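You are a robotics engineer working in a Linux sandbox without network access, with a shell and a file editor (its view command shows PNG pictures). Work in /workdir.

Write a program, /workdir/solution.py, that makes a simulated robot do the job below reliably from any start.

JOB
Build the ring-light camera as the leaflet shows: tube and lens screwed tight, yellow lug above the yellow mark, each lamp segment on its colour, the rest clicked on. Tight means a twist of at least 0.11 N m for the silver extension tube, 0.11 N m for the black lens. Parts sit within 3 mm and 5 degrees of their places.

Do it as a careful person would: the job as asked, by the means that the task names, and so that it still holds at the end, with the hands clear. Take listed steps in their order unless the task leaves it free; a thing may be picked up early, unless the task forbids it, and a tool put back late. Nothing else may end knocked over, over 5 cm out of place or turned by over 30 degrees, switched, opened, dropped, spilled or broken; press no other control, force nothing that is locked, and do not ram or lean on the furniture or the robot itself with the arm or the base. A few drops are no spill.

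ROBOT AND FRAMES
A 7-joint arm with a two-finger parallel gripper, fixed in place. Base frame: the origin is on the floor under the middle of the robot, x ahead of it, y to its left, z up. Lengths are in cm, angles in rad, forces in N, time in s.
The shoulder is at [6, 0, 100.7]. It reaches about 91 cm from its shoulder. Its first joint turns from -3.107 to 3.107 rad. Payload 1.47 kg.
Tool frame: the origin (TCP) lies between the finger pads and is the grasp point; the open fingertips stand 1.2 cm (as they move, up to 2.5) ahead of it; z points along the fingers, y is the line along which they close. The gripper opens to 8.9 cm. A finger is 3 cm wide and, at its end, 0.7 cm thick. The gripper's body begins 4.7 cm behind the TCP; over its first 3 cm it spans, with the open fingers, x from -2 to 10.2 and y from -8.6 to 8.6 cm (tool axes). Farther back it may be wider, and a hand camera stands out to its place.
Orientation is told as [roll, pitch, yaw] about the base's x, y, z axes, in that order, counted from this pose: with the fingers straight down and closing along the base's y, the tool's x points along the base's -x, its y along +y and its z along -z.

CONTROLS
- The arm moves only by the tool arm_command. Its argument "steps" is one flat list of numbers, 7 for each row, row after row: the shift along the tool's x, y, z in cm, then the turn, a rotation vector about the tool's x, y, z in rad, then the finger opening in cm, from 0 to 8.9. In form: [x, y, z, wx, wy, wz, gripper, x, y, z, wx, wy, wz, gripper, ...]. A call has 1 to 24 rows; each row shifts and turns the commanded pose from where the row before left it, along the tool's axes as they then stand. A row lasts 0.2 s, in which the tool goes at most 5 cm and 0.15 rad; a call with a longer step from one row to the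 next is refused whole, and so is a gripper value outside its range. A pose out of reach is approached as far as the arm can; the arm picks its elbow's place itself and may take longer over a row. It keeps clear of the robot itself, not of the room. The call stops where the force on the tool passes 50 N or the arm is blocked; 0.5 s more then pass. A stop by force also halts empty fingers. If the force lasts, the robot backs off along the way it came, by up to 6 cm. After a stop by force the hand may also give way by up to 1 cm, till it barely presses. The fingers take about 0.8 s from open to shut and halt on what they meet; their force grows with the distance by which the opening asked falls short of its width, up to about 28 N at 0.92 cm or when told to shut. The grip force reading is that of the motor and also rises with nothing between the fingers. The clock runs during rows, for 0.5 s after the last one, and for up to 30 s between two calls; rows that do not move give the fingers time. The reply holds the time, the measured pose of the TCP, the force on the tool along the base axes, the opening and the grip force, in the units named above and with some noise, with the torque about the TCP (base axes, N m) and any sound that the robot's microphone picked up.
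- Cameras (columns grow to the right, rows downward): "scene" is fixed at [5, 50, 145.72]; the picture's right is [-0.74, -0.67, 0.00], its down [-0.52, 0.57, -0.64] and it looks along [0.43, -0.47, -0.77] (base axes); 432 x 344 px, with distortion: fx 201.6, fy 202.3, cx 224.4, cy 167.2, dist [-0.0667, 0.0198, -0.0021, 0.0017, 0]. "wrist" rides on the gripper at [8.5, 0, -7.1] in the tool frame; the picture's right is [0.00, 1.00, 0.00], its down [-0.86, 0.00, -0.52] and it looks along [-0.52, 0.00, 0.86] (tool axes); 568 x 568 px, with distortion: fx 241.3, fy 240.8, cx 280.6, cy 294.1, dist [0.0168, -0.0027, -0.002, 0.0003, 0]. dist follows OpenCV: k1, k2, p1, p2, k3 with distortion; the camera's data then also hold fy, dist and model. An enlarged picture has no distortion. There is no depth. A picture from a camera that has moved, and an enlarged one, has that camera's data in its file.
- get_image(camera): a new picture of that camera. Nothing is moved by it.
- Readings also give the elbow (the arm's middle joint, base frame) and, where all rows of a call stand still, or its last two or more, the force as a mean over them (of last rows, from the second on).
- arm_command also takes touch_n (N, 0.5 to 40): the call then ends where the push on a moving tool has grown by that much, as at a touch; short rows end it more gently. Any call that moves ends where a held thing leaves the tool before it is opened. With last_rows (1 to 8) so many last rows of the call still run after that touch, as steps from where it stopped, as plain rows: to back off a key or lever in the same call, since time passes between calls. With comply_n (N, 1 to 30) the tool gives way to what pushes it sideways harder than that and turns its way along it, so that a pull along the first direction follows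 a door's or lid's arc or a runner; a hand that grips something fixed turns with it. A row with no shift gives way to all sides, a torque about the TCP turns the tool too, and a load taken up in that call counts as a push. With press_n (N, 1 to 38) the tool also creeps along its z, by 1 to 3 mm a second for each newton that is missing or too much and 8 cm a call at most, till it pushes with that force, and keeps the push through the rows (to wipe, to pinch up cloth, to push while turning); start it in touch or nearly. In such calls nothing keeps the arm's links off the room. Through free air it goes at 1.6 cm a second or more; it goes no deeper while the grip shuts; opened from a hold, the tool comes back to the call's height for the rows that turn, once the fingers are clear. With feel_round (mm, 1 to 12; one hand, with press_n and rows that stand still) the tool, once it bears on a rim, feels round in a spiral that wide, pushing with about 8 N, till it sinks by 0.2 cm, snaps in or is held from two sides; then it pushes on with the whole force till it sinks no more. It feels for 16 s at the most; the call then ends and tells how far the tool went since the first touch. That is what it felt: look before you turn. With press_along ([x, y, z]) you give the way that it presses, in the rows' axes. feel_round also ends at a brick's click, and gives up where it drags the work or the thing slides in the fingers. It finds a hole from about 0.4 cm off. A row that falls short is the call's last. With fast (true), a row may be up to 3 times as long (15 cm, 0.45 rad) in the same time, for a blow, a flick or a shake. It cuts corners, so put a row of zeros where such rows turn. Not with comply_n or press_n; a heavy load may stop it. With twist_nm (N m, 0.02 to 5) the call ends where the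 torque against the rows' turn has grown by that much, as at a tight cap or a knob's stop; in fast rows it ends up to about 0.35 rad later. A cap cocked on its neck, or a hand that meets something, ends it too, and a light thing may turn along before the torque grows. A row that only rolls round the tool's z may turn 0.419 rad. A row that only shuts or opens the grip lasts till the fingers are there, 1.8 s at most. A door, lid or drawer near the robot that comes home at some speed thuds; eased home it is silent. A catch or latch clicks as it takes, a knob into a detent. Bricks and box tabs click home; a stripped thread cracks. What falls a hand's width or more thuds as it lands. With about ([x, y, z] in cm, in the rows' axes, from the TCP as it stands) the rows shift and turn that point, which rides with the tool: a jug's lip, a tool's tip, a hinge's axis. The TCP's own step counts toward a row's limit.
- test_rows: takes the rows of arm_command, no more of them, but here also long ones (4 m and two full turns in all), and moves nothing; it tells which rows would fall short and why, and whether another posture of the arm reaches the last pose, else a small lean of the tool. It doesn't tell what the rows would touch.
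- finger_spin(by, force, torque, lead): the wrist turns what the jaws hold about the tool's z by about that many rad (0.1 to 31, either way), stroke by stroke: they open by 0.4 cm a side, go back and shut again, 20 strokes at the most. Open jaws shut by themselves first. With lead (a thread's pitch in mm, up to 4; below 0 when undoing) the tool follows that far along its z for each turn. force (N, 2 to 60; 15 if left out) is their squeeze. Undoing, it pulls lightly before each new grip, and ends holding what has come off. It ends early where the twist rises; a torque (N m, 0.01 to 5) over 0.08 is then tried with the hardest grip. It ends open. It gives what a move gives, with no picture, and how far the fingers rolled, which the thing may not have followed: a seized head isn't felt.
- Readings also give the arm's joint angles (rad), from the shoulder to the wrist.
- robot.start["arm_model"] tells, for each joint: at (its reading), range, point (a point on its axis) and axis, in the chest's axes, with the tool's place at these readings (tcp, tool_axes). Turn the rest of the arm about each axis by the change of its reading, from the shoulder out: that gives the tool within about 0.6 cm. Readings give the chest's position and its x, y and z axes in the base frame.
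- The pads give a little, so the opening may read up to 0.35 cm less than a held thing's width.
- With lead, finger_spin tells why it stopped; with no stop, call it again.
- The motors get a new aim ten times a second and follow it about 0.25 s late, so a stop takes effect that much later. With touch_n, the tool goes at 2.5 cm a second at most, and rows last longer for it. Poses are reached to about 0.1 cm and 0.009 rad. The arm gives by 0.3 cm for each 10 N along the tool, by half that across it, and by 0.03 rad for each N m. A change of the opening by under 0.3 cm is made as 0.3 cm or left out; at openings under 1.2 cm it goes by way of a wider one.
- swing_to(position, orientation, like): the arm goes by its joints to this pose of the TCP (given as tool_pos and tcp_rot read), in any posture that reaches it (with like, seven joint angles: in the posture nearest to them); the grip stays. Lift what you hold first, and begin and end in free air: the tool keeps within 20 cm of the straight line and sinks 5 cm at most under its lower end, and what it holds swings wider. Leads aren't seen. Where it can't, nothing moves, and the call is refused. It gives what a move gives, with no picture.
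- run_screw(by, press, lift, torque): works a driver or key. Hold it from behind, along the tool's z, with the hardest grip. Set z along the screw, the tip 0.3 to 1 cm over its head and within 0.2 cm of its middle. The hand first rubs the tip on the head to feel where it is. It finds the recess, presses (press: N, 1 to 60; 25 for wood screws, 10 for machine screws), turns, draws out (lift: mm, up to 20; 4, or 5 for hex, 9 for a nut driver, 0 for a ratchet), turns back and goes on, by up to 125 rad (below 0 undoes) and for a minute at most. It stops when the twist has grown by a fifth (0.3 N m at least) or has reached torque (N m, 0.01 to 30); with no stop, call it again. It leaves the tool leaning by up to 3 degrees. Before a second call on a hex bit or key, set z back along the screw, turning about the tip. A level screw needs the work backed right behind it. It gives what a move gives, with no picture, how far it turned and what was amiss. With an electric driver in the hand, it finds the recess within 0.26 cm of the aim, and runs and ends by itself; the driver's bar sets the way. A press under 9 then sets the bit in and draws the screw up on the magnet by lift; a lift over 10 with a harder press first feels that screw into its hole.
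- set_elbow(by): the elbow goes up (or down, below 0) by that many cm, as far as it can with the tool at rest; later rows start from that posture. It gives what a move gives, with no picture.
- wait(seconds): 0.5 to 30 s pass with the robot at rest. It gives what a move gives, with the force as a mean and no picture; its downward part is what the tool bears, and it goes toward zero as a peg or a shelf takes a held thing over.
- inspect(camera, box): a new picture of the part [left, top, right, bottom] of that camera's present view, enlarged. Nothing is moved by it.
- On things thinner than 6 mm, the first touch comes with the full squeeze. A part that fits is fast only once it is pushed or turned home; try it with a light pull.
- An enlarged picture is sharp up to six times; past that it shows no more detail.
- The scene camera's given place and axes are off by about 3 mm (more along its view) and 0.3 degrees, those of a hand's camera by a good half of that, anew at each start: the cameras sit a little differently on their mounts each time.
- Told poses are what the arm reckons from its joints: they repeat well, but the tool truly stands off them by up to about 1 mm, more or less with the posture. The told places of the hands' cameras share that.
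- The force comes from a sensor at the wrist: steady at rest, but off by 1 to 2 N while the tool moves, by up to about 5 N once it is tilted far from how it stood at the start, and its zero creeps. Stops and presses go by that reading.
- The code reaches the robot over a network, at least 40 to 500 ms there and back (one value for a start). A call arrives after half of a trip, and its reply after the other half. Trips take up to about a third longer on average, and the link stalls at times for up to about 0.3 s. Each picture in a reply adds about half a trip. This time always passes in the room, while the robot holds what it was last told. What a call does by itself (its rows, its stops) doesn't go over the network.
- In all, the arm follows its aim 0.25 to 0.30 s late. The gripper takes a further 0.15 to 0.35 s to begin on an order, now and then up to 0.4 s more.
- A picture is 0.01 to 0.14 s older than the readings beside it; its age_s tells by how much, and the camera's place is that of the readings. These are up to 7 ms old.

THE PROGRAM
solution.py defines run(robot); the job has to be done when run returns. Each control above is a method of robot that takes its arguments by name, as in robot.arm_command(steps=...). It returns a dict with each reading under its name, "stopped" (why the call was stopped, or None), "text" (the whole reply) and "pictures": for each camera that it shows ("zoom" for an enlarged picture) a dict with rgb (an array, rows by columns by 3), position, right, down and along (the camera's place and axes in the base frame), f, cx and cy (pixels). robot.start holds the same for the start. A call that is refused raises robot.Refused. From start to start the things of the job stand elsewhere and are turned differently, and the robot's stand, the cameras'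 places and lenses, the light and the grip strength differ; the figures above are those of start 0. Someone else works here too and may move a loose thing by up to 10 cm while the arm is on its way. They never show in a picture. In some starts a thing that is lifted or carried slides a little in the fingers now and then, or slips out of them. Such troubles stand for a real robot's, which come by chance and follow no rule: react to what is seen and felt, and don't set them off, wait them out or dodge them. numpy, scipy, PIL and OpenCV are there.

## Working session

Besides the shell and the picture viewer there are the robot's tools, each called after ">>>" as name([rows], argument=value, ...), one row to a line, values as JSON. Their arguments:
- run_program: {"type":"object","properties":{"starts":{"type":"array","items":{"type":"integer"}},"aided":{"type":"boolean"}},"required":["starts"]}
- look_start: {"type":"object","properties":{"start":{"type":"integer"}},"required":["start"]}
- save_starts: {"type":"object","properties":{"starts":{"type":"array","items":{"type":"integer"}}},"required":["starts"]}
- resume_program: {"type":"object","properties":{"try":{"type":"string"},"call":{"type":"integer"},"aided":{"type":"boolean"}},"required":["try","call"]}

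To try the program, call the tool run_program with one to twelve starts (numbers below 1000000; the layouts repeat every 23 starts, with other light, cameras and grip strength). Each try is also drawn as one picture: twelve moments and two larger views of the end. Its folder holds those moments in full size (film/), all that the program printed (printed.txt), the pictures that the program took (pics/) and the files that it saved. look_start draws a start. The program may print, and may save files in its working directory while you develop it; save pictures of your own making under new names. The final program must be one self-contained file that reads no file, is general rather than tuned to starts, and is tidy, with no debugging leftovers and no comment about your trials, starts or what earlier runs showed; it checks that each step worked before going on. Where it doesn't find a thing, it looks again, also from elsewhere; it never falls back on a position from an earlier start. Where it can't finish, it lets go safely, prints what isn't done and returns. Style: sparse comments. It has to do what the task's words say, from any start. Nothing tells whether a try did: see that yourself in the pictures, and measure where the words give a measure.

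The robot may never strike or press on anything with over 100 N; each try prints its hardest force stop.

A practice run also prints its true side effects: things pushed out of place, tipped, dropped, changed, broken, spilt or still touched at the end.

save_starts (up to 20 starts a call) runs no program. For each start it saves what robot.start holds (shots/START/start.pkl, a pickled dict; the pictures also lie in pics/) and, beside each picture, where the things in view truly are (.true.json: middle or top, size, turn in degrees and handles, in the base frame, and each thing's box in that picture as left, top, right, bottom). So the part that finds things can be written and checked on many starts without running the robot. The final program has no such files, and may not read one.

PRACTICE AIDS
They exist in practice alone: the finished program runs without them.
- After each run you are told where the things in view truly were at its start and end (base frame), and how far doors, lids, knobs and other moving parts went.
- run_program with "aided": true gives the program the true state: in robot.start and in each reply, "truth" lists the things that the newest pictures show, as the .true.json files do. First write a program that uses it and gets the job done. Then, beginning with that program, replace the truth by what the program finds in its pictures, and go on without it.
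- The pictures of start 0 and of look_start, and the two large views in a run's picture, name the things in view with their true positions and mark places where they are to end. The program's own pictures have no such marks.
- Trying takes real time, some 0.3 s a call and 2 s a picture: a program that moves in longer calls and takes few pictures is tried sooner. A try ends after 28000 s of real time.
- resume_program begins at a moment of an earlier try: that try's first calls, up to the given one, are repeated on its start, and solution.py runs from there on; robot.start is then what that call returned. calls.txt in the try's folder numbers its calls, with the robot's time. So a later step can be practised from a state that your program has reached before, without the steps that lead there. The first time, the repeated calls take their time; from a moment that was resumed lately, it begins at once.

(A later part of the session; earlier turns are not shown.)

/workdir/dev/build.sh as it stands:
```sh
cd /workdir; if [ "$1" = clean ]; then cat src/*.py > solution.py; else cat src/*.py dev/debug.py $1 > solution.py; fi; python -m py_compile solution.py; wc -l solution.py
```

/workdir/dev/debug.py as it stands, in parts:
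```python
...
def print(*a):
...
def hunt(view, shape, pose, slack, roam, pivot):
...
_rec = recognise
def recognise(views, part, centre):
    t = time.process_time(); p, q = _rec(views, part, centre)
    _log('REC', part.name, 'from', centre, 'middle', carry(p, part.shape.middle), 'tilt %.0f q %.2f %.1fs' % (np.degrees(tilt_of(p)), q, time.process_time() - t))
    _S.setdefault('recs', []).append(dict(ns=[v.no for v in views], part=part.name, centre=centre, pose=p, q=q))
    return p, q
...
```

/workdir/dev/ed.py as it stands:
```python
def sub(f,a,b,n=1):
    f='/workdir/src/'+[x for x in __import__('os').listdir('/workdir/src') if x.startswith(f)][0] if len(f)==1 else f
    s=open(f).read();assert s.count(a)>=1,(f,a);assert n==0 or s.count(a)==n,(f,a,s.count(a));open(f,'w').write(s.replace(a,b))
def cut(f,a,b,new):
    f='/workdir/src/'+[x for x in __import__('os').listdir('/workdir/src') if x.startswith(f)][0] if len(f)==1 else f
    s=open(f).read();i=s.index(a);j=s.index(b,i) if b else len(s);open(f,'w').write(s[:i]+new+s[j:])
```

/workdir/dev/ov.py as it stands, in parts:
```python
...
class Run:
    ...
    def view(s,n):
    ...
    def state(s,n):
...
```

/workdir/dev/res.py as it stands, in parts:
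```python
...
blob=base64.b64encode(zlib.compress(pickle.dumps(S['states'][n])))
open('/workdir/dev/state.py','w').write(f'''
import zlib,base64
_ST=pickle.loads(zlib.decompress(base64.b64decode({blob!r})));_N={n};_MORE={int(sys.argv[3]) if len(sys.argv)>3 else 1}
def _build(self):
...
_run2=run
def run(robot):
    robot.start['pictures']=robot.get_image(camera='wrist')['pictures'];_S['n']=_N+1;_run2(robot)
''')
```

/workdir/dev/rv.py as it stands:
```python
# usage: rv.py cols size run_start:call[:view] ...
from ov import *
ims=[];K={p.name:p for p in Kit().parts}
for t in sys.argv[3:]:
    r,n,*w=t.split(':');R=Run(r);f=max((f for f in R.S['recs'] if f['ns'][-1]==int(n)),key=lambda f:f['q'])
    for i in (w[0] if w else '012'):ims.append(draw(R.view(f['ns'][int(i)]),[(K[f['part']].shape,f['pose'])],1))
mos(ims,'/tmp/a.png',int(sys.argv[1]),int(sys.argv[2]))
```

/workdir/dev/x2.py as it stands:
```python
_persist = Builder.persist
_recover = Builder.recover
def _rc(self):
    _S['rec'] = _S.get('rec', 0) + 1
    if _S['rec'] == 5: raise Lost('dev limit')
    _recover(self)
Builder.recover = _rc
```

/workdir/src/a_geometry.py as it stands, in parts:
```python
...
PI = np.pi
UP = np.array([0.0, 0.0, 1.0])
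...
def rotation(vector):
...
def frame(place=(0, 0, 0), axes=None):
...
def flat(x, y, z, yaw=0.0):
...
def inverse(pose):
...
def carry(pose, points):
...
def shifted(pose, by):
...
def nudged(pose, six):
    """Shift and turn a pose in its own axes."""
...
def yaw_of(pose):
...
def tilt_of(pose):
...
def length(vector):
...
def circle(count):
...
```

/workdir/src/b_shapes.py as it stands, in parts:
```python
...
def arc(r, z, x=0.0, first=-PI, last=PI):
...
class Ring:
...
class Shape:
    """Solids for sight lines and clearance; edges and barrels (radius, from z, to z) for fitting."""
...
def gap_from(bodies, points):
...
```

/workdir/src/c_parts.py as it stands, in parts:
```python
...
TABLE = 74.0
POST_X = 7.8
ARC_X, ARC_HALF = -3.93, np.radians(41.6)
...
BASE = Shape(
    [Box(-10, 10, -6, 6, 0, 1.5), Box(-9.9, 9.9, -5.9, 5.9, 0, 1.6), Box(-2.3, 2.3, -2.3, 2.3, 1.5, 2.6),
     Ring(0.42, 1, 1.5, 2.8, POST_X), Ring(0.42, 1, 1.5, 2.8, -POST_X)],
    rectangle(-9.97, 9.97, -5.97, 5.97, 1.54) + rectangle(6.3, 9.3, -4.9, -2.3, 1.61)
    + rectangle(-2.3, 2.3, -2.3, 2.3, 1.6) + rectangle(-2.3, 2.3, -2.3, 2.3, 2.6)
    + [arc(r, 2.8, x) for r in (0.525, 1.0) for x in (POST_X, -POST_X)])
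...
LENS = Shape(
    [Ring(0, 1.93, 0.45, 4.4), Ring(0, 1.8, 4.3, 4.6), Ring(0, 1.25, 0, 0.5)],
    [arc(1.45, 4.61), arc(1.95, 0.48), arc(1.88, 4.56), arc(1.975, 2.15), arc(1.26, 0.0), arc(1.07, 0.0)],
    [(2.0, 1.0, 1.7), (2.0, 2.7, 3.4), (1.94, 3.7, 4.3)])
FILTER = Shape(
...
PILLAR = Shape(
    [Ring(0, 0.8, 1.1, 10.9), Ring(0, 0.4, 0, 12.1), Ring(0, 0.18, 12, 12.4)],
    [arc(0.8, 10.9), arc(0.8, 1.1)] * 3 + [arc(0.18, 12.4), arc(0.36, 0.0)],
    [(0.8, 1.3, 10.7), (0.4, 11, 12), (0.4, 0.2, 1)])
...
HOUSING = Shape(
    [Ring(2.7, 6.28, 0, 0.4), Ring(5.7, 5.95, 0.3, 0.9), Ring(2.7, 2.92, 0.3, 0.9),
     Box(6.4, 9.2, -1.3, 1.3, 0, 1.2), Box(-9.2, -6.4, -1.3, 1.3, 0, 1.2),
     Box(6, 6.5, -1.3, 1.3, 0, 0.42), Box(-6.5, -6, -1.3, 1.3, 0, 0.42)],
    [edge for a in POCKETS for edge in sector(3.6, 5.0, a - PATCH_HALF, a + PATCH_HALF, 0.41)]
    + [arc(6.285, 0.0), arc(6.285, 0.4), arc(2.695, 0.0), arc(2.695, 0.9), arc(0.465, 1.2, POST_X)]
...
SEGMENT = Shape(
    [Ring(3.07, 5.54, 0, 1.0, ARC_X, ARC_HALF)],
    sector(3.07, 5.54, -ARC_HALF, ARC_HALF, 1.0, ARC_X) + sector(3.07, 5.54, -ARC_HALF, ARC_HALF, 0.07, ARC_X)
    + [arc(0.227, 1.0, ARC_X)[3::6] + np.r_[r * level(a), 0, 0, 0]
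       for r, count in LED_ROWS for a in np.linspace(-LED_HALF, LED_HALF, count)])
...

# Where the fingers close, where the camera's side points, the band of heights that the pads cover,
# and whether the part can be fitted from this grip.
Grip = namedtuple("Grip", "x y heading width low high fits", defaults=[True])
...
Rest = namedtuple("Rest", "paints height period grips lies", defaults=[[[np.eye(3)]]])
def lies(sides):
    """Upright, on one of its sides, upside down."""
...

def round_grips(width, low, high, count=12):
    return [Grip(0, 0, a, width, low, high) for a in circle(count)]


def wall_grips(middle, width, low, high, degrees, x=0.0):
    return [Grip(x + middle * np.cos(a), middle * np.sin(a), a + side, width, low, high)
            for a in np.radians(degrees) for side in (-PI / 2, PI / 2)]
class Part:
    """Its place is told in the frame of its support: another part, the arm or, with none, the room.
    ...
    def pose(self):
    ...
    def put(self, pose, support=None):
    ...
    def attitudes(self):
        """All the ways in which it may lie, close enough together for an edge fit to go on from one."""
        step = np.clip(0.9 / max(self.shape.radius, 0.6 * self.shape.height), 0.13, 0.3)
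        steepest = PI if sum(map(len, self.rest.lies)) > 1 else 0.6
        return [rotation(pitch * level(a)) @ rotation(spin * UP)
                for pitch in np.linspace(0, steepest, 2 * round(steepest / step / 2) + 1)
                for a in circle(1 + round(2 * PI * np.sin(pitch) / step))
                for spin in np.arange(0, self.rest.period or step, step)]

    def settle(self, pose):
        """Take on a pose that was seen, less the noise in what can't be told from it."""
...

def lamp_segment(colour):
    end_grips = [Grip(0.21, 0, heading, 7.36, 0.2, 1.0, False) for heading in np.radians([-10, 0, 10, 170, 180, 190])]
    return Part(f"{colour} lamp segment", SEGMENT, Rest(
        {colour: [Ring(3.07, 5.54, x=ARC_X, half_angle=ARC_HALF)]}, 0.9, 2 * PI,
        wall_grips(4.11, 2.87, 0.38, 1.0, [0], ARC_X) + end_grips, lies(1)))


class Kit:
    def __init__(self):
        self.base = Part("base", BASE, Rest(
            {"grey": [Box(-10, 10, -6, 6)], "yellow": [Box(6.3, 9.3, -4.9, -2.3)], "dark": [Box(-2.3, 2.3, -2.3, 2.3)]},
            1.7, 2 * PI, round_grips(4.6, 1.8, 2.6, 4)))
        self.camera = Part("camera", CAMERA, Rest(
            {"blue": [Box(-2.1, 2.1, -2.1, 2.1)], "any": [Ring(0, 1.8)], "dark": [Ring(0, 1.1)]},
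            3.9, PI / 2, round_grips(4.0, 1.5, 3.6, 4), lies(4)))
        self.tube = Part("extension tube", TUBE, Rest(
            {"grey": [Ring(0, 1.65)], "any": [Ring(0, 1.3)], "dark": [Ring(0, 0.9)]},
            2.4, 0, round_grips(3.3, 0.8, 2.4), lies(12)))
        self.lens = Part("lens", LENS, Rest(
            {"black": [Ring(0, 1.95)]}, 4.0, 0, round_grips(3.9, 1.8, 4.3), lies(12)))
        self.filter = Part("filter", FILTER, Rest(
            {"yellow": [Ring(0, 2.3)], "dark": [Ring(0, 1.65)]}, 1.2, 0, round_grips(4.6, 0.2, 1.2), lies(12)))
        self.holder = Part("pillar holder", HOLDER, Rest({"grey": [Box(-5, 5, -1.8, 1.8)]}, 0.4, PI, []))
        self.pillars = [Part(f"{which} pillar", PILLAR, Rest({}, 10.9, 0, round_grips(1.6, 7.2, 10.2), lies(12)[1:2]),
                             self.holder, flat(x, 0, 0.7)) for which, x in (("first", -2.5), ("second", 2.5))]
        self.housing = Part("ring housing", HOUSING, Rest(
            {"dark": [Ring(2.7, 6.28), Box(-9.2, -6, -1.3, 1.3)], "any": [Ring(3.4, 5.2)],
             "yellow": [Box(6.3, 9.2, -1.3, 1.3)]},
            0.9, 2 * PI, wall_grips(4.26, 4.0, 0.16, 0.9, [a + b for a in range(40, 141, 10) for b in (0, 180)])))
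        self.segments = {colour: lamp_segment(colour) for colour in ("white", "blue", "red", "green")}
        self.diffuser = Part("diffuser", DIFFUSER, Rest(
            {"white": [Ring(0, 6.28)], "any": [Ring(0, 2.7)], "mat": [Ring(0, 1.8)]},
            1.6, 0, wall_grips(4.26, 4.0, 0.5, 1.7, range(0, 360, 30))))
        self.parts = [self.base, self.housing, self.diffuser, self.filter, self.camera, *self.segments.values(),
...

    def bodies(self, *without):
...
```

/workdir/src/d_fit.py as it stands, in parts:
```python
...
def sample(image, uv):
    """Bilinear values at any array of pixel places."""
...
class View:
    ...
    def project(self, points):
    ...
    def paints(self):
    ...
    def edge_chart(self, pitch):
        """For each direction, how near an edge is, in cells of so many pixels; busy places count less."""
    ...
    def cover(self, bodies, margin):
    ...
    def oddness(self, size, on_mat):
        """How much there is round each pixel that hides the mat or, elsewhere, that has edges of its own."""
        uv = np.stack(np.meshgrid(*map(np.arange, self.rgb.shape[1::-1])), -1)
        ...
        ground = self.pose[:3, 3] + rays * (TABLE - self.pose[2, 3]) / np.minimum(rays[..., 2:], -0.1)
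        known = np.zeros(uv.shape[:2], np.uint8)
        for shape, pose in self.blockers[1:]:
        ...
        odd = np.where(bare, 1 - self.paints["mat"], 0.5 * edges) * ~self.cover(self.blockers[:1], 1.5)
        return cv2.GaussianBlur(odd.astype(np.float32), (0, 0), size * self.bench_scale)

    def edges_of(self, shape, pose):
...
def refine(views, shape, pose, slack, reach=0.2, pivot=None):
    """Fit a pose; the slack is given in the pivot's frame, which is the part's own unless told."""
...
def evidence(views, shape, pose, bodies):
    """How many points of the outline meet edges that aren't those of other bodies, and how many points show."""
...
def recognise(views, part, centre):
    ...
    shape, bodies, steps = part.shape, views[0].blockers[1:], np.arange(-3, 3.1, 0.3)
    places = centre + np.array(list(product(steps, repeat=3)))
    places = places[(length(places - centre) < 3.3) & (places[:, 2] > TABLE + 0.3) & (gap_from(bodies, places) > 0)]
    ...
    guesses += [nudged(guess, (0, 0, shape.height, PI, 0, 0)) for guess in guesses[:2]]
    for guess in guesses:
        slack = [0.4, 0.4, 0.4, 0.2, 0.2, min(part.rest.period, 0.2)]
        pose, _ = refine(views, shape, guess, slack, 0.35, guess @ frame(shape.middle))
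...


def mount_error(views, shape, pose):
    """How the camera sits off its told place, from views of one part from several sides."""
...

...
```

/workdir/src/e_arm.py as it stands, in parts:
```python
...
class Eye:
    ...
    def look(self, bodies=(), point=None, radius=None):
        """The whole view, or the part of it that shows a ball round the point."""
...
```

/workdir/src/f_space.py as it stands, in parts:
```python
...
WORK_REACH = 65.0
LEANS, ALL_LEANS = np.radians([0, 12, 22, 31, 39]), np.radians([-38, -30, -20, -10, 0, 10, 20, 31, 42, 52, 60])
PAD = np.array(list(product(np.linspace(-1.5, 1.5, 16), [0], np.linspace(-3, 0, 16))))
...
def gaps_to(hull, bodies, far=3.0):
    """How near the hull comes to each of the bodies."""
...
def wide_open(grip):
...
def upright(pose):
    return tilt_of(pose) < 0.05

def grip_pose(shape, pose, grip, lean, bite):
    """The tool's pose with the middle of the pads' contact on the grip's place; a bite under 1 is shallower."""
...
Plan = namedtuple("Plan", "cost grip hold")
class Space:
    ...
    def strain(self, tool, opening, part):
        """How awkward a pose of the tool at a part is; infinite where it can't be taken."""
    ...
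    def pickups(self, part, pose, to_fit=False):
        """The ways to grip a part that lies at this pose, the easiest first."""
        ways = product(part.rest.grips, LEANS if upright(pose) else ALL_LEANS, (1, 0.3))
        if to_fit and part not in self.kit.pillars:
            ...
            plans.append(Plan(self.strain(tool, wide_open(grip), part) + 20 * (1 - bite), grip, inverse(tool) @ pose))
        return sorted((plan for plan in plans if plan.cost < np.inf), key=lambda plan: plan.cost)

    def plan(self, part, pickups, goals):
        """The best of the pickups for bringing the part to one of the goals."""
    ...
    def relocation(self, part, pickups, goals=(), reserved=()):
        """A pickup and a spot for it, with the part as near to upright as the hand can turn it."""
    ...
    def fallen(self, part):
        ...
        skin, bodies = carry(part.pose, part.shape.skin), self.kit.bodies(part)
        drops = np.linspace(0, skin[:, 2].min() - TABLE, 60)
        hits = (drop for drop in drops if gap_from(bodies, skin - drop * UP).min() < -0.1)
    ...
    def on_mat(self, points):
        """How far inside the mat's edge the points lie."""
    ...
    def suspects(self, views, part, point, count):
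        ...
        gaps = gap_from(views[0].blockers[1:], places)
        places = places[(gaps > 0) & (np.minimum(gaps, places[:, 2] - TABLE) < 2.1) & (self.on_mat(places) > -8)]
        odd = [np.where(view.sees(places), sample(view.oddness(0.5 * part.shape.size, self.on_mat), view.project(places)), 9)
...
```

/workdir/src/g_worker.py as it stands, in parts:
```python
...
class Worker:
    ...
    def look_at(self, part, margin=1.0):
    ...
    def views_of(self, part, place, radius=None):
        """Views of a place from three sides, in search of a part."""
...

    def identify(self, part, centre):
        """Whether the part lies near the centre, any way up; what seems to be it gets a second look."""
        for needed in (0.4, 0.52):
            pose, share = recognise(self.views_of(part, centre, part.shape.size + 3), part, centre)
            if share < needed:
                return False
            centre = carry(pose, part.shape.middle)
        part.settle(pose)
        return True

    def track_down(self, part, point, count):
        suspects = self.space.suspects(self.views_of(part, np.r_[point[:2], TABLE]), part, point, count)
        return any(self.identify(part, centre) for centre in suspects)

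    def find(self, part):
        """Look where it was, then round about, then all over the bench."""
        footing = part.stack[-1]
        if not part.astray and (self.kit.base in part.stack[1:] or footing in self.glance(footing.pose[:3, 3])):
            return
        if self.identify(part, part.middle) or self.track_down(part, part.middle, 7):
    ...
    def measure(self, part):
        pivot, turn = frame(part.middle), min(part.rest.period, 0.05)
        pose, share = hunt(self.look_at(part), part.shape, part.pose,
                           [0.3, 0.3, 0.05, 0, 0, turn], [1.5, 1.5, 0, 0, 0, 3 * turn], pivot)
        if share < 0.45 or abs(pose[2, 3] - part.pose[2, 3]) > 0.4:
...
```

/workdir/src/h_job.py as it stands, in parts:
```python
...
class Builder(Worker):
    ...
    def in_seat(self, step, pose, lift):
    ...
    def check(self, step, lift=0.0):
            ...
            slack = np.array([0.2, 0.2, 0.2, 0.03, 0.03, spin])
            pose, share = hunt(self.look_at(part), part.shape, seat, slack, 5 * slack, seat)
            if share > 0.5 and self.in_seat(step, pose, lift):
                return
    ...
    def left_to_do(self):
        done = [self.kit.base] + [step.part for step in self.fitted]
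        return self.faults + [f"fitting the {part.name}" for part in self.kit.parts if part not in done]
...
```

View /tmp/a.png

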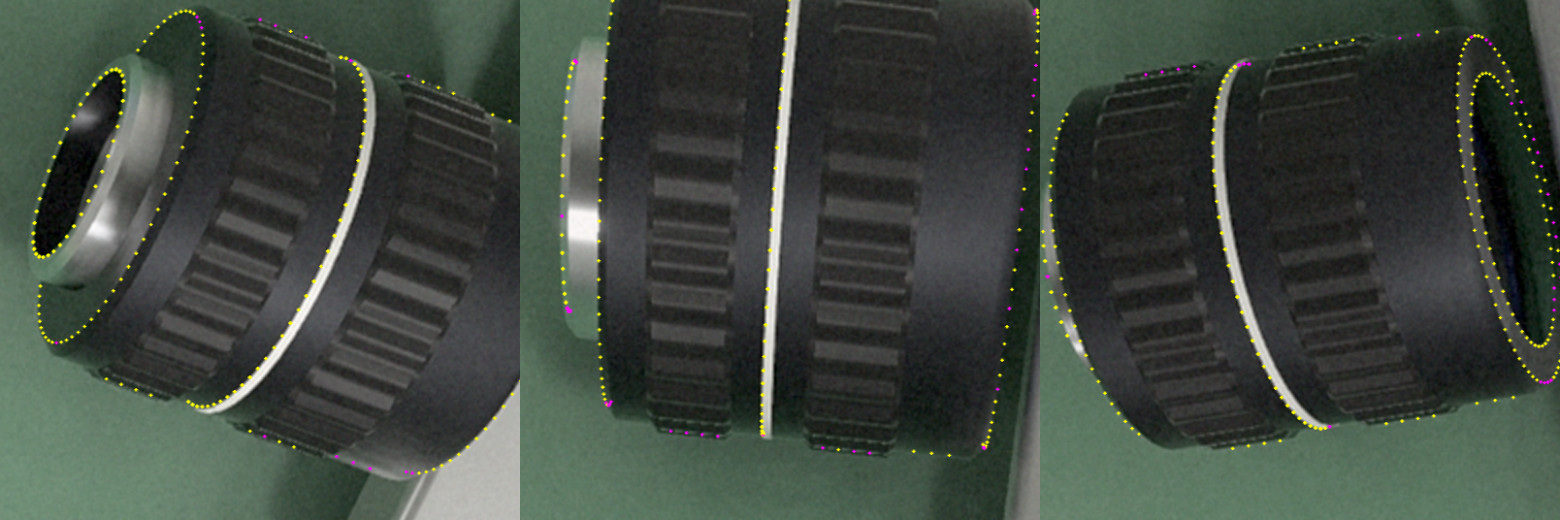

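```bash
cd /workdir/dev; cat > t10.py <<'E'
from ov import *
sets=[]
for tag,n in (('040_48',255),('041_61',237),('041_61',228),('041_61',210),('041_61',274)):
    R=Run(tag);f=[r for r in R.S['recs'] if r['ns'][-1]==n][-1];sets.append([[R.view(i) for i in f['ns']],f['pose']])
fits=[]
for tag in ('034_60','034_63','034_65','040_46','041_61','040_48'):
    R=Run(tag);fits+=[(R.view(f['n']),f) for f in R.S['fits'] if f['shape']=='LENS']
for A in ([[1.45,4.61],[1.95,.48],[1.88,4.56],[1.975,2.15],[1.26,0],[1.07,0]],
  [[1.45,4.61],[1.95,.48],[1.83,.41],[1.85,4.6],[1.945,2.14],[1.945,2.25],[1.03,-.02]],
  [[1.45,4.61],[1.95,.5],[1.83,.41],[1.86,4.59],[1.96,2.14],[1.96,2.25],[1.03,-.02]],
  [[1.45,4.61],[1.95,.5],[1.83,.41],[1.86,4.59],[1.96,2.14],[1.03,-.02]]):
    S=Shape(LENS.solids,[arc(*a) for a in A],[(2.02,1,1.7),(2.02,2.7,3.4),(1.94,3.7,4.3)])
    for s in sets:
        p,q=refine(s[0],S,s[1],[.3]*3+[.1,.1,0],.3);m,n=evidence(s[0],S,p,s[0][0].blockers[1:]);print('%.2f/%.2f'%(q,m/(n+20)),end=' ')
    r=[refine([v],S,f['pose'],f['slack'],.25,f['pivot']) for v,f in fits]
    print();print(np.round([x[1] for x in r],2));print(np.round([length((x[0]-f['pose'])[:2,3]) for x,(v,f) in zip(r,fits)],2))
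E
timeout 500 python t10.py
cat > t9.py <<'E'
from ov import *
import time,collections
def last(R,n):return max(s for s in R.S['states'] if s<=n)
for tag,n in (('041_48',753),('041_53',494),('041_61',683)):
    R=Run(tag);k,sp=R.state(last(R,n));f=[r for r in R.S['recs'] if r['ns'][-1]==n][-1];p={p.name:p for p in k.parts}[f['part']];p.settle(f['pose'])
    print(tag,(inverse(k.base.pose)@p.pose)[:3].round(2).tolist())
    pk=sp.pickups(p,p.pose);print(len(pk),[(round(x.cost,1),x.grip.width,round((p.pose@inverse(x.hold))[2,0],2)) for x in pk[:5]])
    t=time.time();plan,spot=sp.relocation(p,pk);print(plan and (plan.cost,spot[:3,3]),time.time()-t)
E
timeout 300 python t9.py; python rv.py 3 450 041_48:753:0 041_53:494:1 041_61:683:1
```

```text
0.53/0.58 0.55/0.56 0.44/0.52 0.41/0.50 0.60/0.69 
[0.73 0.73 0.75 0.7  0.73 0.76 0.73 0.73 0.73 0.78 0.77 0.74 0.76 0.51 0.43 0.76 0.64 0.77 0.7  0.73 0.56 0.73 0.76 0.73]
[0.01 0.01 0.   0.01 0.   0.   0.   0.   0.   0.   0.   0.   0.   0.   0.   0.   0.   0.   0.01 0.   0.01 0.   0.   0.  ]
0.64/0.83 0.78/0.78 0.65/0.78 0.71/0.78 0.65/0.74 
[0.74 0.72 0.73 0.64 0.72 0.66 0.75 0.64 0.74 0.75 0.75 0.79 0.78 0.58 0.49 0.74 0.65 0.74 0.74 0.75 0.65 0.75 0.7  0.64]
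[0.01 0.05 0.01 0.02 0.05 0.03 0.   0.06 0.01 0.01 0.   0.01 0.01 0.   0.03 0.01 0.01 0.01 0.   0.   0.03 0.01 0.03 0.03]
0.58/0.82 0.76/0.77 0.64/0.79 0.72/0.77 0.61/0.71 
[0.67 0.71 0.72 0.71 0.76 0.78 0.69 0.71 0.75 0.78 0.75 0.82 0.75 0.55 0.47 0.75 0.73 0.77 0.58 0.76 0.63 0.74 0.72 0.73]
[0.   0.02 0.   0.01 0.02 0.01 0.01 0.02 0.   0.01 0.02 0.01 0.01 0.01 0.01 0.01 0.03 0.01 0.   0.01 0.02 0.01 0.02 0.02]
0.56/0.83 0.74/0.75 0.62/0.77 0.69/0.75 0.61/0.72 
[0.65 0.68 0.76 0.7  0.75 0.78 0.7  0.68 0.75 0.77 0.76 0.8  0.73 0.52 0.46 0.75 0.61 0.74 0.55 0.73 0.7  0.72 0.71 0.72]
[0.01 0.02 0.01 0.02 0.02 0.02 0.01 0.02 0.01 0.02 0.02 0.01 0.01 0.02 0.01 0.01 0.02 0.01 0.01 0.   0.01 0.01 0.02 0.02]
041_48 [[-1.0, -0.06, -0.0, 7.72], [0.06, -1.0, 0.0, -11.16], [-0.0, 0.0, 1.0, 0.03]]
0 []
None 2.574920654296875e-05
041_53 [[0.0, 0.79, 0.62, -8.31], [-0.0, 0.62, -0.79, 4.06], [-1.0, 0.0, 0.0, 2.39]]
0 []
None 1.2159347534179688e-05
041_61 [[0.6, 0.8, 0.0, -4.6], [-0.8, 0.6, 0.0, -8.63], [0.0, -0.0, 1.0, 0.09]]
1 [(np.float64(21.1), 7.36, np.float64(0.63))]
(np.float64(21.09253223601297), array([43.5,  8.5, 74. ])) 1.8191571235656738
```

View /tmp/a.png

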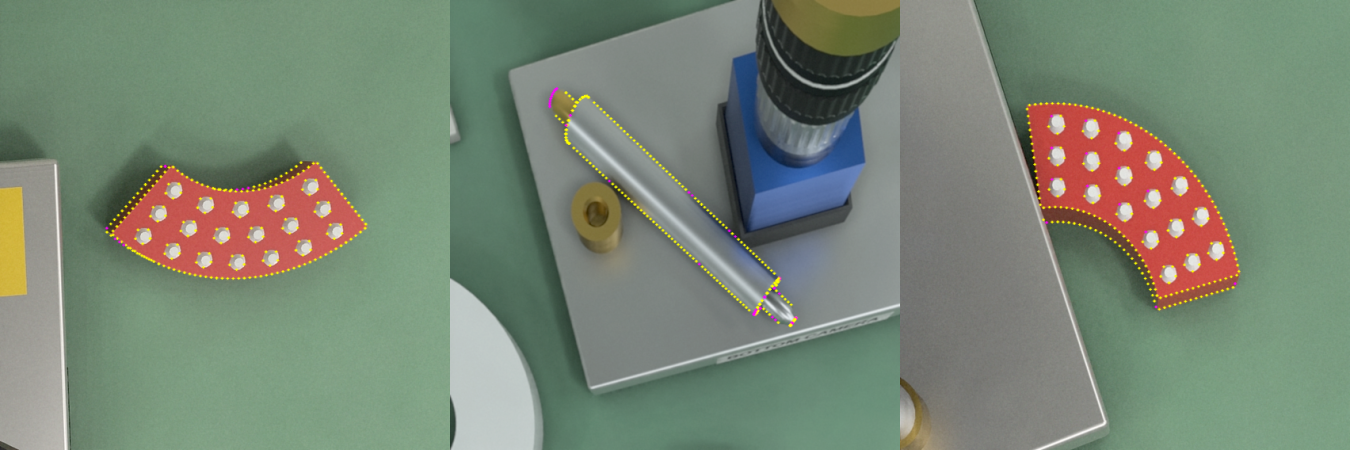

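```bash
cd /workdir/dev; python - <<'E'
from ed import *
sub('c','''    [arc(1.45, 4.61), arc(1.95, 0.48), arc(1.88, 4.56), arc(1.975, 2.15), arc(1.26, 0.0), arc(1.07, 0.0)],
    [(2.0, 1.0, 1.7), (2.0, 2.7, 3.4), (1.94, 3.7, 4.3)])''','''    [arc(1.45, 4.61), arc(1.86, 4.59), arc(1.96, 2.25), arc(1.96, 2.14), arc(1.95, 0.5), arc(1.83, 0.41), arc(1.03, -0.02)],
    [(2.02, 1.0, 1.7), (2.02, 2.7, 3.4), (1.94, 3.7, 4.3)])''')
sub('f','skin[:, 2].min() - TABLE, 60)','skin[:, 2].min() - TABLE, 200)')
sub('g','''        pivot, turn = frame(part.middle), min(part.rest.period, 0.05)
''','''        pivot, tilt, turn = frame(part.middle), 0.02 * part.astray, min(part.rest.period + part.astray, 0.05)
''')
sub('g','[0.3, 0.3, 0.05, 0, 0, turn]','[0.3, 0.3, 0.05, tilt, tilt, turn]')
E
cat > t11.py <<'E'
from ov import *
import time,collections
rng=np.random.default_rng(0);C=collections.Counter()
def any_(sp,p,grips,leans,rolls=(0,)):
    for g,l,b,r in product(grips,leans,(1,.3),rolls):
        t=grip_pose(p.shape,p.pose,g,l,b)
        if r:
            c=carry(p.pose,(g.x,g.y,(g.low+g.high)/2));ax=np.cross(t[:3,1],UP);t=frame(c)@frame(axes=rotation(r*ax))@frame(-c)@t
        if sp.strain(t,g.width+.9 if r else wide_open(g),p)<np.inf:return 1
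    return 0
for tag,n in (('041_48',715),('041_61',647),('041_63',600),('041_55',607)):
    R=Run(tag);k,sp=R.state(n);p=k.segments['red']
    for i in range(25):
        while 1:
            xy=rng.uniform(-1,1,2)*[17,14];z=1.6*(abs(xy[0])<9 and abs(xy[1])<5.5);pose=k.base.pose@flat(*xy,z,rng.uniform(0,7))
            if gap_from(k.bodies(p),carry(pose,SEGMENT.skin)+.05*UP).min()>0:break
        p.put(pose);w=wall_grips(4.11,2.87,.38,1,[-22,22],ARC_X)
        a=any_(sp,p,p.rest.grips,LEANS);b=a or any_(sp,p,p.rest.grips,ALL_LEANS);c=b or any_(sp,p,w,ALL_LEANS)
        C['plate' if z else 'mat',a,b,c]+=1
        if not c:print(tag,xy.round(),round(np.degrees(yaw_of(inverse(k.base.pose)@pose))),end='; ')
print();print(sorted(C.items()));C.clear()
for tag,n in (('041_53',458),('041_47',395)):
    R=Run(tag);k,sp=R.state(n);p=k.pillars[tag=='041_53']
    for i in range(30):
        while 1:
            xy=rng.uniform(-1,1,2)*[14,11];z=1.6*(abs(xy[0])<9.5 and abs(xy[1])<5.5);pose=nudged(k.base.pose@flat(*xy,z+.8,rng.uniform(0,7)),(0,0,0,0,PI/2,0))@flat(0,0,-6.2)
            if gap_from(k.bodies(p),carry(pose,PILLAR.skin)+.05*UP).min()>0 and gaps_to([(PILLAR,shifted(pose,.05*UP))],k.bodies(p)).min()>0:break
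        p.put(pose)
        a=any_(sp,p,p.rest.grips,ALL_LEANS);b=a or any_(sp,p,round_grips(1.6,1.2,4.2)+round_grips(1.6,4.5,7.5),ALL_LEANS)
        C['plate' if z else 'mat',a,b]+=1
print(sorted(C.items()))
E
time timeout 550 python t11.py
```

```text
041_48 [ 6. -3.] 54; 041_48 [15. -1.] -56; 041_48 [13. -8.] 50; 041_63 [  2. -11.] 157; 041_63 [ 7. -5.] 70; 041_63 [ 6. -4.] 132; 041_63 [ -8. -12.] 7; 041_55 [7. 2.] -66; 041_55 [-5.  4.] -89; 
[(('mat', 0, 0, 0), 4), (('mat', 0, 0, 1), 5), (('mat', 0, 1, 1), 7), (('mat', 1, 1, 1), 75), (('plate', 0, 0, 0), 5), (('plate', 0, 1, 1), 3), (('plate', 1, 1, 1), 1)]
[(('mat', 0, 0), 4), (('mat', 0, 1), 5), (('mat', 1, 1), 21), (('plate', 0, 0), 1), (('plate', 0, 1), 9), (('plate', 1, 1), 20)]
real	0m30.479s
user	0m30.558s
sys	0m0.100s
```

```bash
cd /workdir/dev; python - <<'E'
from ed import *
sub('c','''def round_grips(width, low, high, count=12):
    return [Grip(0, 0, a, width, low, high) for a in circle(count)]


def wall_grips(middle, width, low, high, degrees, x=0.0):
    return [Grip(x + middle * np.cos(a), middle * np.sin(a), a + side, width, low, high)''','''def round_grips(width, low, high, count=12, fits=True):
    return [Grip(0, 0, a, width, low, high, fits) for a in circle(count)]


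def wall_grips(middle, width, low, high, degrees, x=0.0, fits=True):
    return [Grip(x + middle * np.cos(a), middle * np.sin(a), a + side, width, low, high, fits)''')
cut('c','def lamp_segment(colour):','class Kit:','''def lamp_segment(colour):
    grips = wall_grips(4.11, 2.87, 0.38, 1.0, [0], ARC_X) + wall_grips(4.13, 2.8, 0.38, 1.0, [-22, 22], ARC_X, False)
    grips += [Grip(0.21, 0, heading, 7.36, 0.2, 1.0, False) for heading in np.radians([-10, 0, 10, 170, 180, 190])]
    return Part(f"{colour} lamp segment", SEGMENT, Rest(
        {colour: [Ring(3.07, 5.54, x=ARC_X, half_angle=ARC_HALF)]}, 0.9, 2 * PI, grips, lies(1)))


def pillar_in(holder, name, x):
    grips = [grip for low in (7.2, 4.5, 1.2) for grip in round_grips(1.6, low, low + 3, fits=low > 6)]
    return Part(name, PILLAR, Rest({}, 10.9, 0, grips, lies(12)[1:2]), holder, flat(x, 0, 0.7))


''')
cut('c','        self.pillars = [Part','        self.housing = ','''        self.pillars = [pillar_in(self.holder, "first pillar", -2.5), pillar_in(self.holder, "second pillar", 2.5)]
''')
sub('c','steepest = PI if sum(map(len, self.rest.lies)) > 1 else 0.6','steepest = PI if self.shape.radius < 8 else 0.6')
sub('f','LEANS, ALL_LEANS = np.radians([0, 12, 22, 31, 39]), np.radians([-38, -30, -20, -10, 0, 10, 20, 31, 42, 52, 60])','LEANS = np.radians([0, 12, 22, 31, 39, 52, 60, -10, -20, -30, -38])')
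cut('f','        ways = product(part.rest.grips, LEANS if','        return sorted((plan for','''        grips = [grip for grip in part.rest.grips if grip.fits or not to_fit]
        ways = product(grips, LEANS, (1, 0.3))
        if to_fit and part not in self.kit.pillars:
            ways = product(grips * upright(pose), [0], [1])
        plans = []
        for grip, lean, bite in ways:
            tool = grip_pose(part.shape, pose, grip, lean, bite)
            cost = self.strain(tool, wide_open(grip), part) + 20 * (1 - bite) + 0.3 * (not grip.fits)
            plans.append(Plan(cost, grip, inverse(tool) @ pose))
''')
sub('f','    return tilt_of(pose) < 0.05','    return bool(tilt_of(pose) < 0.05)')
sub('f','(self.on_mat(places) > -8)','(self.on_mat(places) > -1)')
cut('d','        known = np.zeros(uv.shape[:2], np.uint8)','        return cv2.GaussianBlur(odd','''        hand, *bodies = self.blockers
        edges = sample(self.edge_chart(2.0).max(0), uv / 2.0) ** 2
        for shape, pose in bodies:
            for u, v in self.project(carry(pose, self.edges_of(shape, pose)[:, :3])):
                cv2.circle(edges, (int(u), int(v)), int(0.45 * self.bench_scale), 0, -1)
        odd = np.where(self.cover(bodies, 0.4), 0.6 * edges, (1 - self.paints["mat"]) * (on_mat(ground) > 1))
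        odd[self.cover([hand], 1.5)] = 0
''')
sub('d','that hides the mat or, elsewhere, that has edges of its own.','that hides the mat or that adds edges to a known part.')
cut('d','def recognise(views, part, centre):','    places = centre + np','''def recognise(views, part, hint):
    """The likeliest pose of a part that lies any way up near the hint, and the share of its outline that says so."""
    shape, bodies, steps = part.shape, views[0].blockers[1:], np.arange(-3, 3.1, 0.3)
    centre = carry(hint, shape.middle)
''')
sub('d','    for guess in guesses:\n        slack','    for guess in guesses + [hint]:\n        slack')
sub('d','def mount_error(','''def yellow_at(views, pose, mark):
    """The share of a mark's points that look yellow."""
    return np.mean([sample(view.paints["yellow"], view.project(carry(pose, mark))) for view in views])


def mount_error(''')
cut('g','    def identify(self, part, centre):','    def find(self, part):','''    def identify(self, part, centre):
        """Whether the part lies near the centre, any way up; a doubtful match gets a second look."""
        pose = shifted(part.pose, centre - part.middle)
        for enough in (0.8, 0.58):
            views = self.views_of(part, carry(pose, part.shape.middle), part.shape.size + 3)
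            pose, share = recognise(views, part, pose)
            if not 0.35 < share < enough:
                break
        if part.shape in MARKS:
            pose = max(pose, pose @ flat(0, 0, 0, PI), key=lambda pose: yellow_at(views, pose, MARKS[part.shape]))
        if share >= enough:
            part.settle(pose)
        return share >= enough

    def track_down(self, part, point, count):
        suspects = self.space.suspects(self.views_of(part, np.r_[point[:2], TABLE]), part, point, count)
        return any(self.identify(part, centre) for centre in suspects)

''')
sub('c','''
# Where the fingers close''','''MARKS = {BASE: arc(0.9, 1.6, POST_X)[:, :3] - [0, 3.6, 0], HOUSING: arc(0.9, 1.2, POST_X)[:, :3]}

# Where the fingers close''')
sub('h','done = [self.kit.base] + ','done = [self.kit.base, self.kit.holder] + ')
sub('h','''            pose, share = hunt(self.look_at(part), part.shape, seat, slack, 5 * slack, seat)
            if share > 0.5 and self.in_seat(step, pose, lift):''','''            view = self.look_at(part)
            pose, share = hunt(view, part.shape, seat, slack, 5 * slack, seat)
            if share > 0.5 and self.in_seat(step, way_round([view], part.shape, pose), lift):''')
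cut('d','def yellow_at(','def mount_error(','''def way_round(views, shape, pose):
    """An outline that fits both ways round is told apart by its yellow mark."""
    def yellow(pose):
        return np.mean([sample(view.paints["yellow"], view.project(carry(pose, MARKS[shape]))) for view in views])

    turned = pose @ flat(0, 0, 0, PI)
    return turned if shape in MARKS and yellow(turned) > yellow(pose) + 0.2 else pose


''')
sub('g','''        if part.shape in MARKS:
            pose = max(pose, pose @ flat(0, 0, 0, PI), key=lambda pose: yellow_at(views, pose, MARKS[part.shape]))
''','')
sub('g','part.settle(pose)','part.settle(way_round(views, part.shape, pose))')
sub('/workdir/dev/debug.py',"'from', centre,","'from', carry(centre, part.shape.middle),")
E
cat > t10.py <<'E'
from ov import *
import time
def last(R,n):return max(s for s in R.S['states'] if s<=n)
for tag,n,true in (('041_63',619,(68,26,89)),('041_60',547,(46,37,86)),('041_65',549,(45,-1,75)),('041_65',311,(68,-10,77)),('041_55',418,(56,20,87)),('041_53',467,(60,32,76)),('041_48',347,(50,36,76)),('041_48',724,(70,32,75)),('041_46',805,(63,31,75))):
    R=Run(tag);k,sp=R.state(last(R,n));f=[r for r in R.S['recs'] if r['ns'][-1]==n][0];p={p.name:p for p in k.parts}[f['part']]
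    vs=[R.view(i) for i in sorted(i for i in R.looks if i>n)[:3]];t=time.time()
    print(p.name,true,[tuple(x.round(0).astype(int).tolist()) for x in sp.suspects(vs,p,p.middle,5)],round(time.time()-t))
for tag,n,c in (('041_60',574,(46,37,86)),('041_63',609,(68,26.5,88.6)),('041_55',457,(56,20,87))):
    R=Run(tag);k,sp=R.state(last(R,n));f=[r for r in R.S['recs'] if r['ns'][-1]==n][0];p={p.name:p for p in k.parts}[f['part']];vs=[R.view(i) for i in f['ns']]
    t=time.time();pose,q=recognise(vs,p,shifted(p.pose,c-p.middle));print(p.name,carry(pose,p.shape.middle),np.degrees([tilt_of(pose),yaw_of(way_round(vs,p.shape,pose)),yaw_of(way_round(vs,p.shape,f['pose']))]),q,time.time()-t)
E
timeout 280 python t10.py;timeout 280 python t9.py
```

```text
red lamp segment (68, 26, 89) [(69, 29, 89), (69, 25, 88), (65, 33, 88), (71, 21, 84), (63, 35, 85)] 6
diffuser (46, 37, 86) [(44, 38, 87), (51, 40, 86), (48, 40, 88), (44, 37, 83), (44, 37, 79)] 5
first pillar (45, -1, 75) [(67, -12, 80), (66, -14, 76), (69, -12, 77), (67, -12, 84), (66, -15, 82)] 6
filter (68, -10, 77) [(70, -10, 77), (67, -11, 80), (67, -12, 76), (67, -7, 76), (67, -12, 84)] 6
ring housing (56, 20, 87) [(58, 20, 89), (54, 21, 89), (60, 20, 86), (53, 22, 85), (60, 20, 82)] 6
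second pillar (60, 32, 76) [(60, 31, 76), (60, 34, 78), (60, 31, 80), (57, 35, 76), (63, 33, 76)] 6
filter (50, 36, 76) [(50, 35, 77), (48, 38, 77), (54, 34, 82), (52, 38, 76), (54, 36, 79)] 5
red lamp segment (70, 32, 75) [(70, 32, 75), (72, 29, 75), (68, 35, 75), (66, 32, 76), (68, 29, 76)] 5
diffuser (63, 31, 75) [(65, 32, 76), (62, 34, 76), (65, 28, 76), (59, 32, 76), (68, 30, 76)] 5
diffuser [46.079 37.003 85.621] [59.575 20.836  0.296] 0.9174800354924578 10.486488342285156
red lamp segment [68.298 26.588 86.198] [168.859 -18.725 -10.333] 0.25925925925925924 8.468325853347778
ring housing [56.173 20.076 87.251] [  0.181 139.846 139.846] 0.8641741599621391 25.621842622756958
041_48 [[-1.0, -0.06, -0.0, 7.72], [0.06, -1.0, 0.0, -11.16], [-0.0, 0.0, 1.0, 0.03]]
21 [(np.float64(4.7), 2.8, np.float64(-0.62)), (np.float64(4.8), 2.8, np.float64(0.63)), (np.float64(4.8), 2.8, np.float64(0.21)), (np.float64(4.9), 2.8, np.float64(0.52)), (np.float64(4.9), 2.8, np.float64(0.21))]
(np.float64(4.659529008972968), array([63., 22., 74.])) 1.9271676540374756
041_53 [[0.0, 0.79, 0.62, -8.31], [-0.0, 0.62, -0.79, 4.06], [-1.0, 0.0, 0.0, 2.39]]
3 [(np.float64(24.3), 1.6, np.float64(-0.43)), (np.float64(26.6), 1.6, np.float64(-0.3)), (np.float64(29.8), 1.6, np.float64(-0.15))]
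(np.float64(24.26491836468878), array([34.5  , 46.   , 74.797])) 13.297963857650757
041_61 [[0.6, 0.8, 0.0, -4.6], [-0.8, 0.6, 0.0, -8.63], [0.0, -0.0, 1.0, 0.09]]
10 [(np.float64(7.2), 7.36, np.float64(0.79)), (np.float64(7.6), 7.36, np.float64(0.87)), (np.float64(10.6), 2.8, np.float64(0.37)), (np.float64(20.6), 7.36, np.float64(0.79)), (np.float64(20.7), 7.36, np.float64(0.87))]
(np.float64(7.177275103956531), array([43.5,  8.5, 74. ])) 1.7857768535614014
```

```bash
cd /workdir/dev; python - <<'E'
from ed import *
f='/workdir/dev/res.py'
cut(f,'# usage',"open('/workdir/dev/state.py'","""# usage: res.py RUN_START:CALL[:nsteps] ...  -> dev/state.py (append to build; resumes Builder at a STATE line; picked by robot time)
import sys,pickle,zlib,base64
A=[]
for x in sys.argv[1:]:
    r,n,*m=x.split(':');a,b=r.split('_');d=f'/workdir/runs/{a}_start{b}/';S=pickle.load(open(d+'log.pkl','rb'))
    t=[float(l.split()[1]) for l in open(d+'log.txt') if 'STATE' in l and l.split()[0]==n][0];A.append((t,S['states'][int(n)],int(n),int(m[0]) if m else 1))
blob=base64.b64encode(zlib.compress(pickle.dumps(A)))
""")
sub(f,"_ST=pickle.loads(zlib.decompress(base64.b64decode({blob!r})));_N={n};_MORE={int(sys.argv[3]) if len(sys.argv)>3 else 1}","_ALL=pickle.loads(zlib.decompress(base64.b64decode({blob!r})))")
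sub(f,"def run(robot):\n","def run(robot):\n    global _ST,_N,_MORE\n    _,_ST,_N,_MORE=min(_ALL,key=lambda x:abs(x[0]-robot.start['t']))\n")
E
cd ..; for s in 53 63 65 48; do grep STATE runs/041_start$s/log.txt | tail -4 | tr '\n' ';'; echo; done
```

```text
 440  690.6 STATE second pillar; 458  721.6 STATE second pillar; 496  790.5 STATE second pillar; 516  836.1 STATE second pillar;
 492  726.8 STATE white lamp segment; 547  800.9 STATE blue lamp segment; 581  844.8 STATE red lamp segment; 600  876.4 STATE red lamp segment;
 302  453.4 STATE filter; 368  611.9 STATE filter; 522  891.9 STATE first pillar; 540  921.8 STATE first pillar;
 696 1170.2 STATE red lamp segment; 715 1200.2 STATE red lamp segment; 755 1294.6 STATE red lamp segment; 760 1301.3 STATE red lamp segment;
```

```bash
cd /workdir; python dev/res.py 041_53:496 041_63:600 041_65:540 && sh dev/build.sh "dev/x2.py dev/state.py"
```

```text
1761 solution.py
```

>>> resume_program(try="runs/041_start53", call=496, aided=true)

```text
start 53: the program ran to its end; ended at 1110 s after 144 calls; force stops 0; side effects: none; picture: runs/042_start53/film.png
truly, at the start (base frame, cm): camera base middle [70.5, 33.4, 75.4], turned -46.0 degrees; ring housing middle [85.5, 14.9, 74.6], turned -47.0 degrees; white lamp segment middle [53.2, 26.7, 74.5], turned 84.0 degrees; blue lamp segment middle [71.9, 12.1, 74.5], turned 73.0 degrees; red lamp segment middle [76.7, -2.0, 74.5], turned -57.0 degrees; green lamp segment middle [63.3, 8.5, 74.5], turned 93.0 degrees; blue camera middle [58.7, 19.6, 76.2], turned -177.0 degrees; silver extension tube middle [37.3, 31.6, 75.2], turned -93.0 degrees; black lens middle [29.6, 43.2, 76.3], turned 149.0 degrees; brass-rimmed filter middle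 [28.5, 62.3, 74.6], turned -35.0 degrees; pillar middle [54.5, 48.2, 80.9], turned -45.0 degrees; pillar middle [58.0, 44.6, 80.9], turned -45.0 degrees; white diffuser ring middle [47.1, 39.0, 74.8], turned -42.0 degrees
truly, at the end (base frame, cm): camera base middle [63.7, 28.8, 75.4], turned -46.0 degrees; ring housing middle [85.5, 14.9, 74.6], turned -47.0 degrees; white lamp segment middle [51.0, 25.0, 74.5], turned 30.0 degrees; blue lamp segment middle [71.9, 12.1, 74.5], turned 73.0 degrees; red lamp segment middle [76.7, -2.0, 74.5], turned -57.0 degrees; green lamp segment middle [63.3, 8.5, 74.5], turned 93.0 degrees; blue camera middle [63.7, 28.9, 78.0], turned -136.0 degrees; silver extension tube middle [63.7, 28.9, 81.0], turned -134.0 degrees; black lens middle [63.7, 28.9, 84.1], turned 106.0 degrees; brass-rimmed filter middle [63.7, 28.9, 86.4], turned -52.0 degrees; pillar middle [60.1, 31.6, 76.4], turned 172.0 degrees; pillar middle [69.1, 23.2, 81.9], turned -46.0 degrees; white diffuser ring middle [47.1, 39.0, 74.8], turned -42.0 degrees
522 fitting the second pillar: the fingers met something
551 fitting the second pillar: the fingers met something
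580 fitting the second pillar: the fingers met something
609 fitting the second pillar: the fingers met something
638 fitting the second pillar: the fingers met something
638 Stopped: dev limit.
640 Not done: fitting the ring housing, fitting the diffuser, fitting the white lamp segment, fitting the blue lamp segment, fitting the red lamp segment, fitting the green lamp segment, fitting the second pillar.
calls 640 t 1110.3
```

>>> resume_program(try="runs/041_start63", call=600, aided=true)

```text
start 63: the program ran to its end; ended at 1818 s after 537 calls; force stops 0; side effects: none; picture: runs/043_start63/film.png
truly, at the start (base frame, cm): camera base middle [67.4, 29.1, 75.4], turned 129.0 degrees; ring housing middle [85.9, 10.8, 74.6], turned -31.0 degrees; white lamp segment middle [84.1, -10.3, 74.5], turned -138.0 degrees; blue lamp segment middle [63.8, -6.6, 74.5], turned -175.0 degrees; red lamp segment middle [53.8, 19.4, 74.5], turned -45.0 degrees; green lamp segment middle [68.6, 3.7, 74.5], turned 119.0 degrees; blue camera middle [52.7, 26.7, 76.2], turned -74.0 degrees; silver extension tube middle [35.8, 19.7, 75.2], turned -163.0 degrees; black lens middle [40.7, 27.9, 76.3], turned -13.0 degrees; brass-rimmed filter middle [45.4, 12.0, 74.6], turned -89.0 degrees; pillar middle [47.4, 41.1, 80.9], turned -45.0 degrees; pillar middle [51.0, 37.6, 80.9], turned -45.0 degrees; white diffuser ring middle [33.0, 47.6, 74.8], turned -168.0 degrees
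truly, at the end (base frame, cm): camera base middle [64.4, 27.9, 75.4], turned 128.0 degrees; ring housing middle [64.4, 27.8, 87.2], turned 128.0 degrees; white lamp segment middle [60.5, 28.4, 87.5], turned 173.0 degrees; blue lamp segment middle [63.8, 23.9, 87.5], turned -97.0 degrees; red lamp segment middle [77.8, 26.2, 74.5], turned 49.0 degrees; green lamp segment middle [68.3, 27.3, 87.5], turned -7.0 degrees; blue camera middle [64.5, 27.9, 78.0], turned -52.0 degrees; brass-rimmed filter middle [64.5, 27.9, 86.4], turned -80.0 degrees; pillar middle [59.6, 34.0, 81.9], turned -112.0 degrees; pillar middle [69.3, 21.8, 81.9], turned -52.0 degrees; white diffuser ring middle [33.0, 47.6, 74.8], turned -168.0 degrees
1042 fitting the red lamp segment: it doesn't go into its seat
1136 red lamp segment: done
1137 Not done: fitting the diffuser, fitting the green lamp segment.
calls 1137 t 1818.0
```

>>> resume_program(try="runs/041_start65", call=540, aided=true)

```text
start 65: the program ran to its end; ended at 1108 s after 114 calls; force stops 0; side effects: none; picture: runs/044_start65/film.png
truly, at the start (base frame, cm): camera base middle [70.2, -15.0, 75.4], turned -99.0 degrees; ring housing middle [71.3, -40.6, 74.6], turned -87.0 degrees; white lamp segment middle [59.2, -34.4, 74.5], turned 172.0 degrees; blue lamp segment middle [50.7, -21.4, 74.5], turned 90.0 degrees; red lamp segment middle [48.0, -34.3, 74.5], turned -132.0 degrees; green lamp segment middle [58.8, -44.6, 74.5], turned 87.0 degrees; blue camera middle [47.8, -3.9, 76.2], turned -56.0 degrees; silver extension tube middle [56.9, -1.2, 75.2], turned -58.0 degrees; black lens middle [68.7, 29.9, 76.3], turned 96.0 degrees; brass-rimmed filter middle [62.6, 20.3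, 74.6], turned 76.0 degrees; pillar middle [67.6, 5.5, 80.9], turned -90.0 degrees; pillar middle [67.6, 0.5, 80.9], turned -90.0 degrees; white diffuser ring middle [87.9, 10.2, 74.8], turned -162.0 degrees
truly, at the end (base frame, cm): camera base middle [68.6, -14.9, 75.4], turned -99.0 degrees; ring housing middle [71.3, -40.6, 74.6], turned -87.0 degrees; white lamp segment middle [59.2, -34.4, 74.5], turned 172.0 degrees; blue lamp segment middle [50.7, -21.4, 74.5], turned 90.0 degrees; red lamp segment middle [48.0, -34.3, 74.5], turned -132.0 degrees; green lamp segment middle [58.8, -44.6, 74.5], turned 87.0 degrees; blue camera middle [68.6, -14.9, 78.0], turned -99.0 degrees; silver extension tube middle [68.6, -14.9, 81.0], turned -36.0 degrees; black lens middle [68.6, -14.9, 84.1], turned 61.0 degrees; brass-rimmed filter middle [68.6, -14.9, 86.4], turned -108.0 degrees; pillar middle [67.6, 5.5, 80.9], turned -90.0 degrees; pillar middle [67.4, -22.6, 81.9], turned -72.0 degrees; white diffuser ring middle [87.9, 10.2, 74.8], turned -162.0 degrees
653 first pillar: done
654 Not done: fitting the ring housing, fitting the diffuser, fitting the white lamp segment, fitting the blue lamp segment, fitting the red lamp segment, fitting the green lamp segment, fitting the second pillar.
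calls 654 t 1108.0
```

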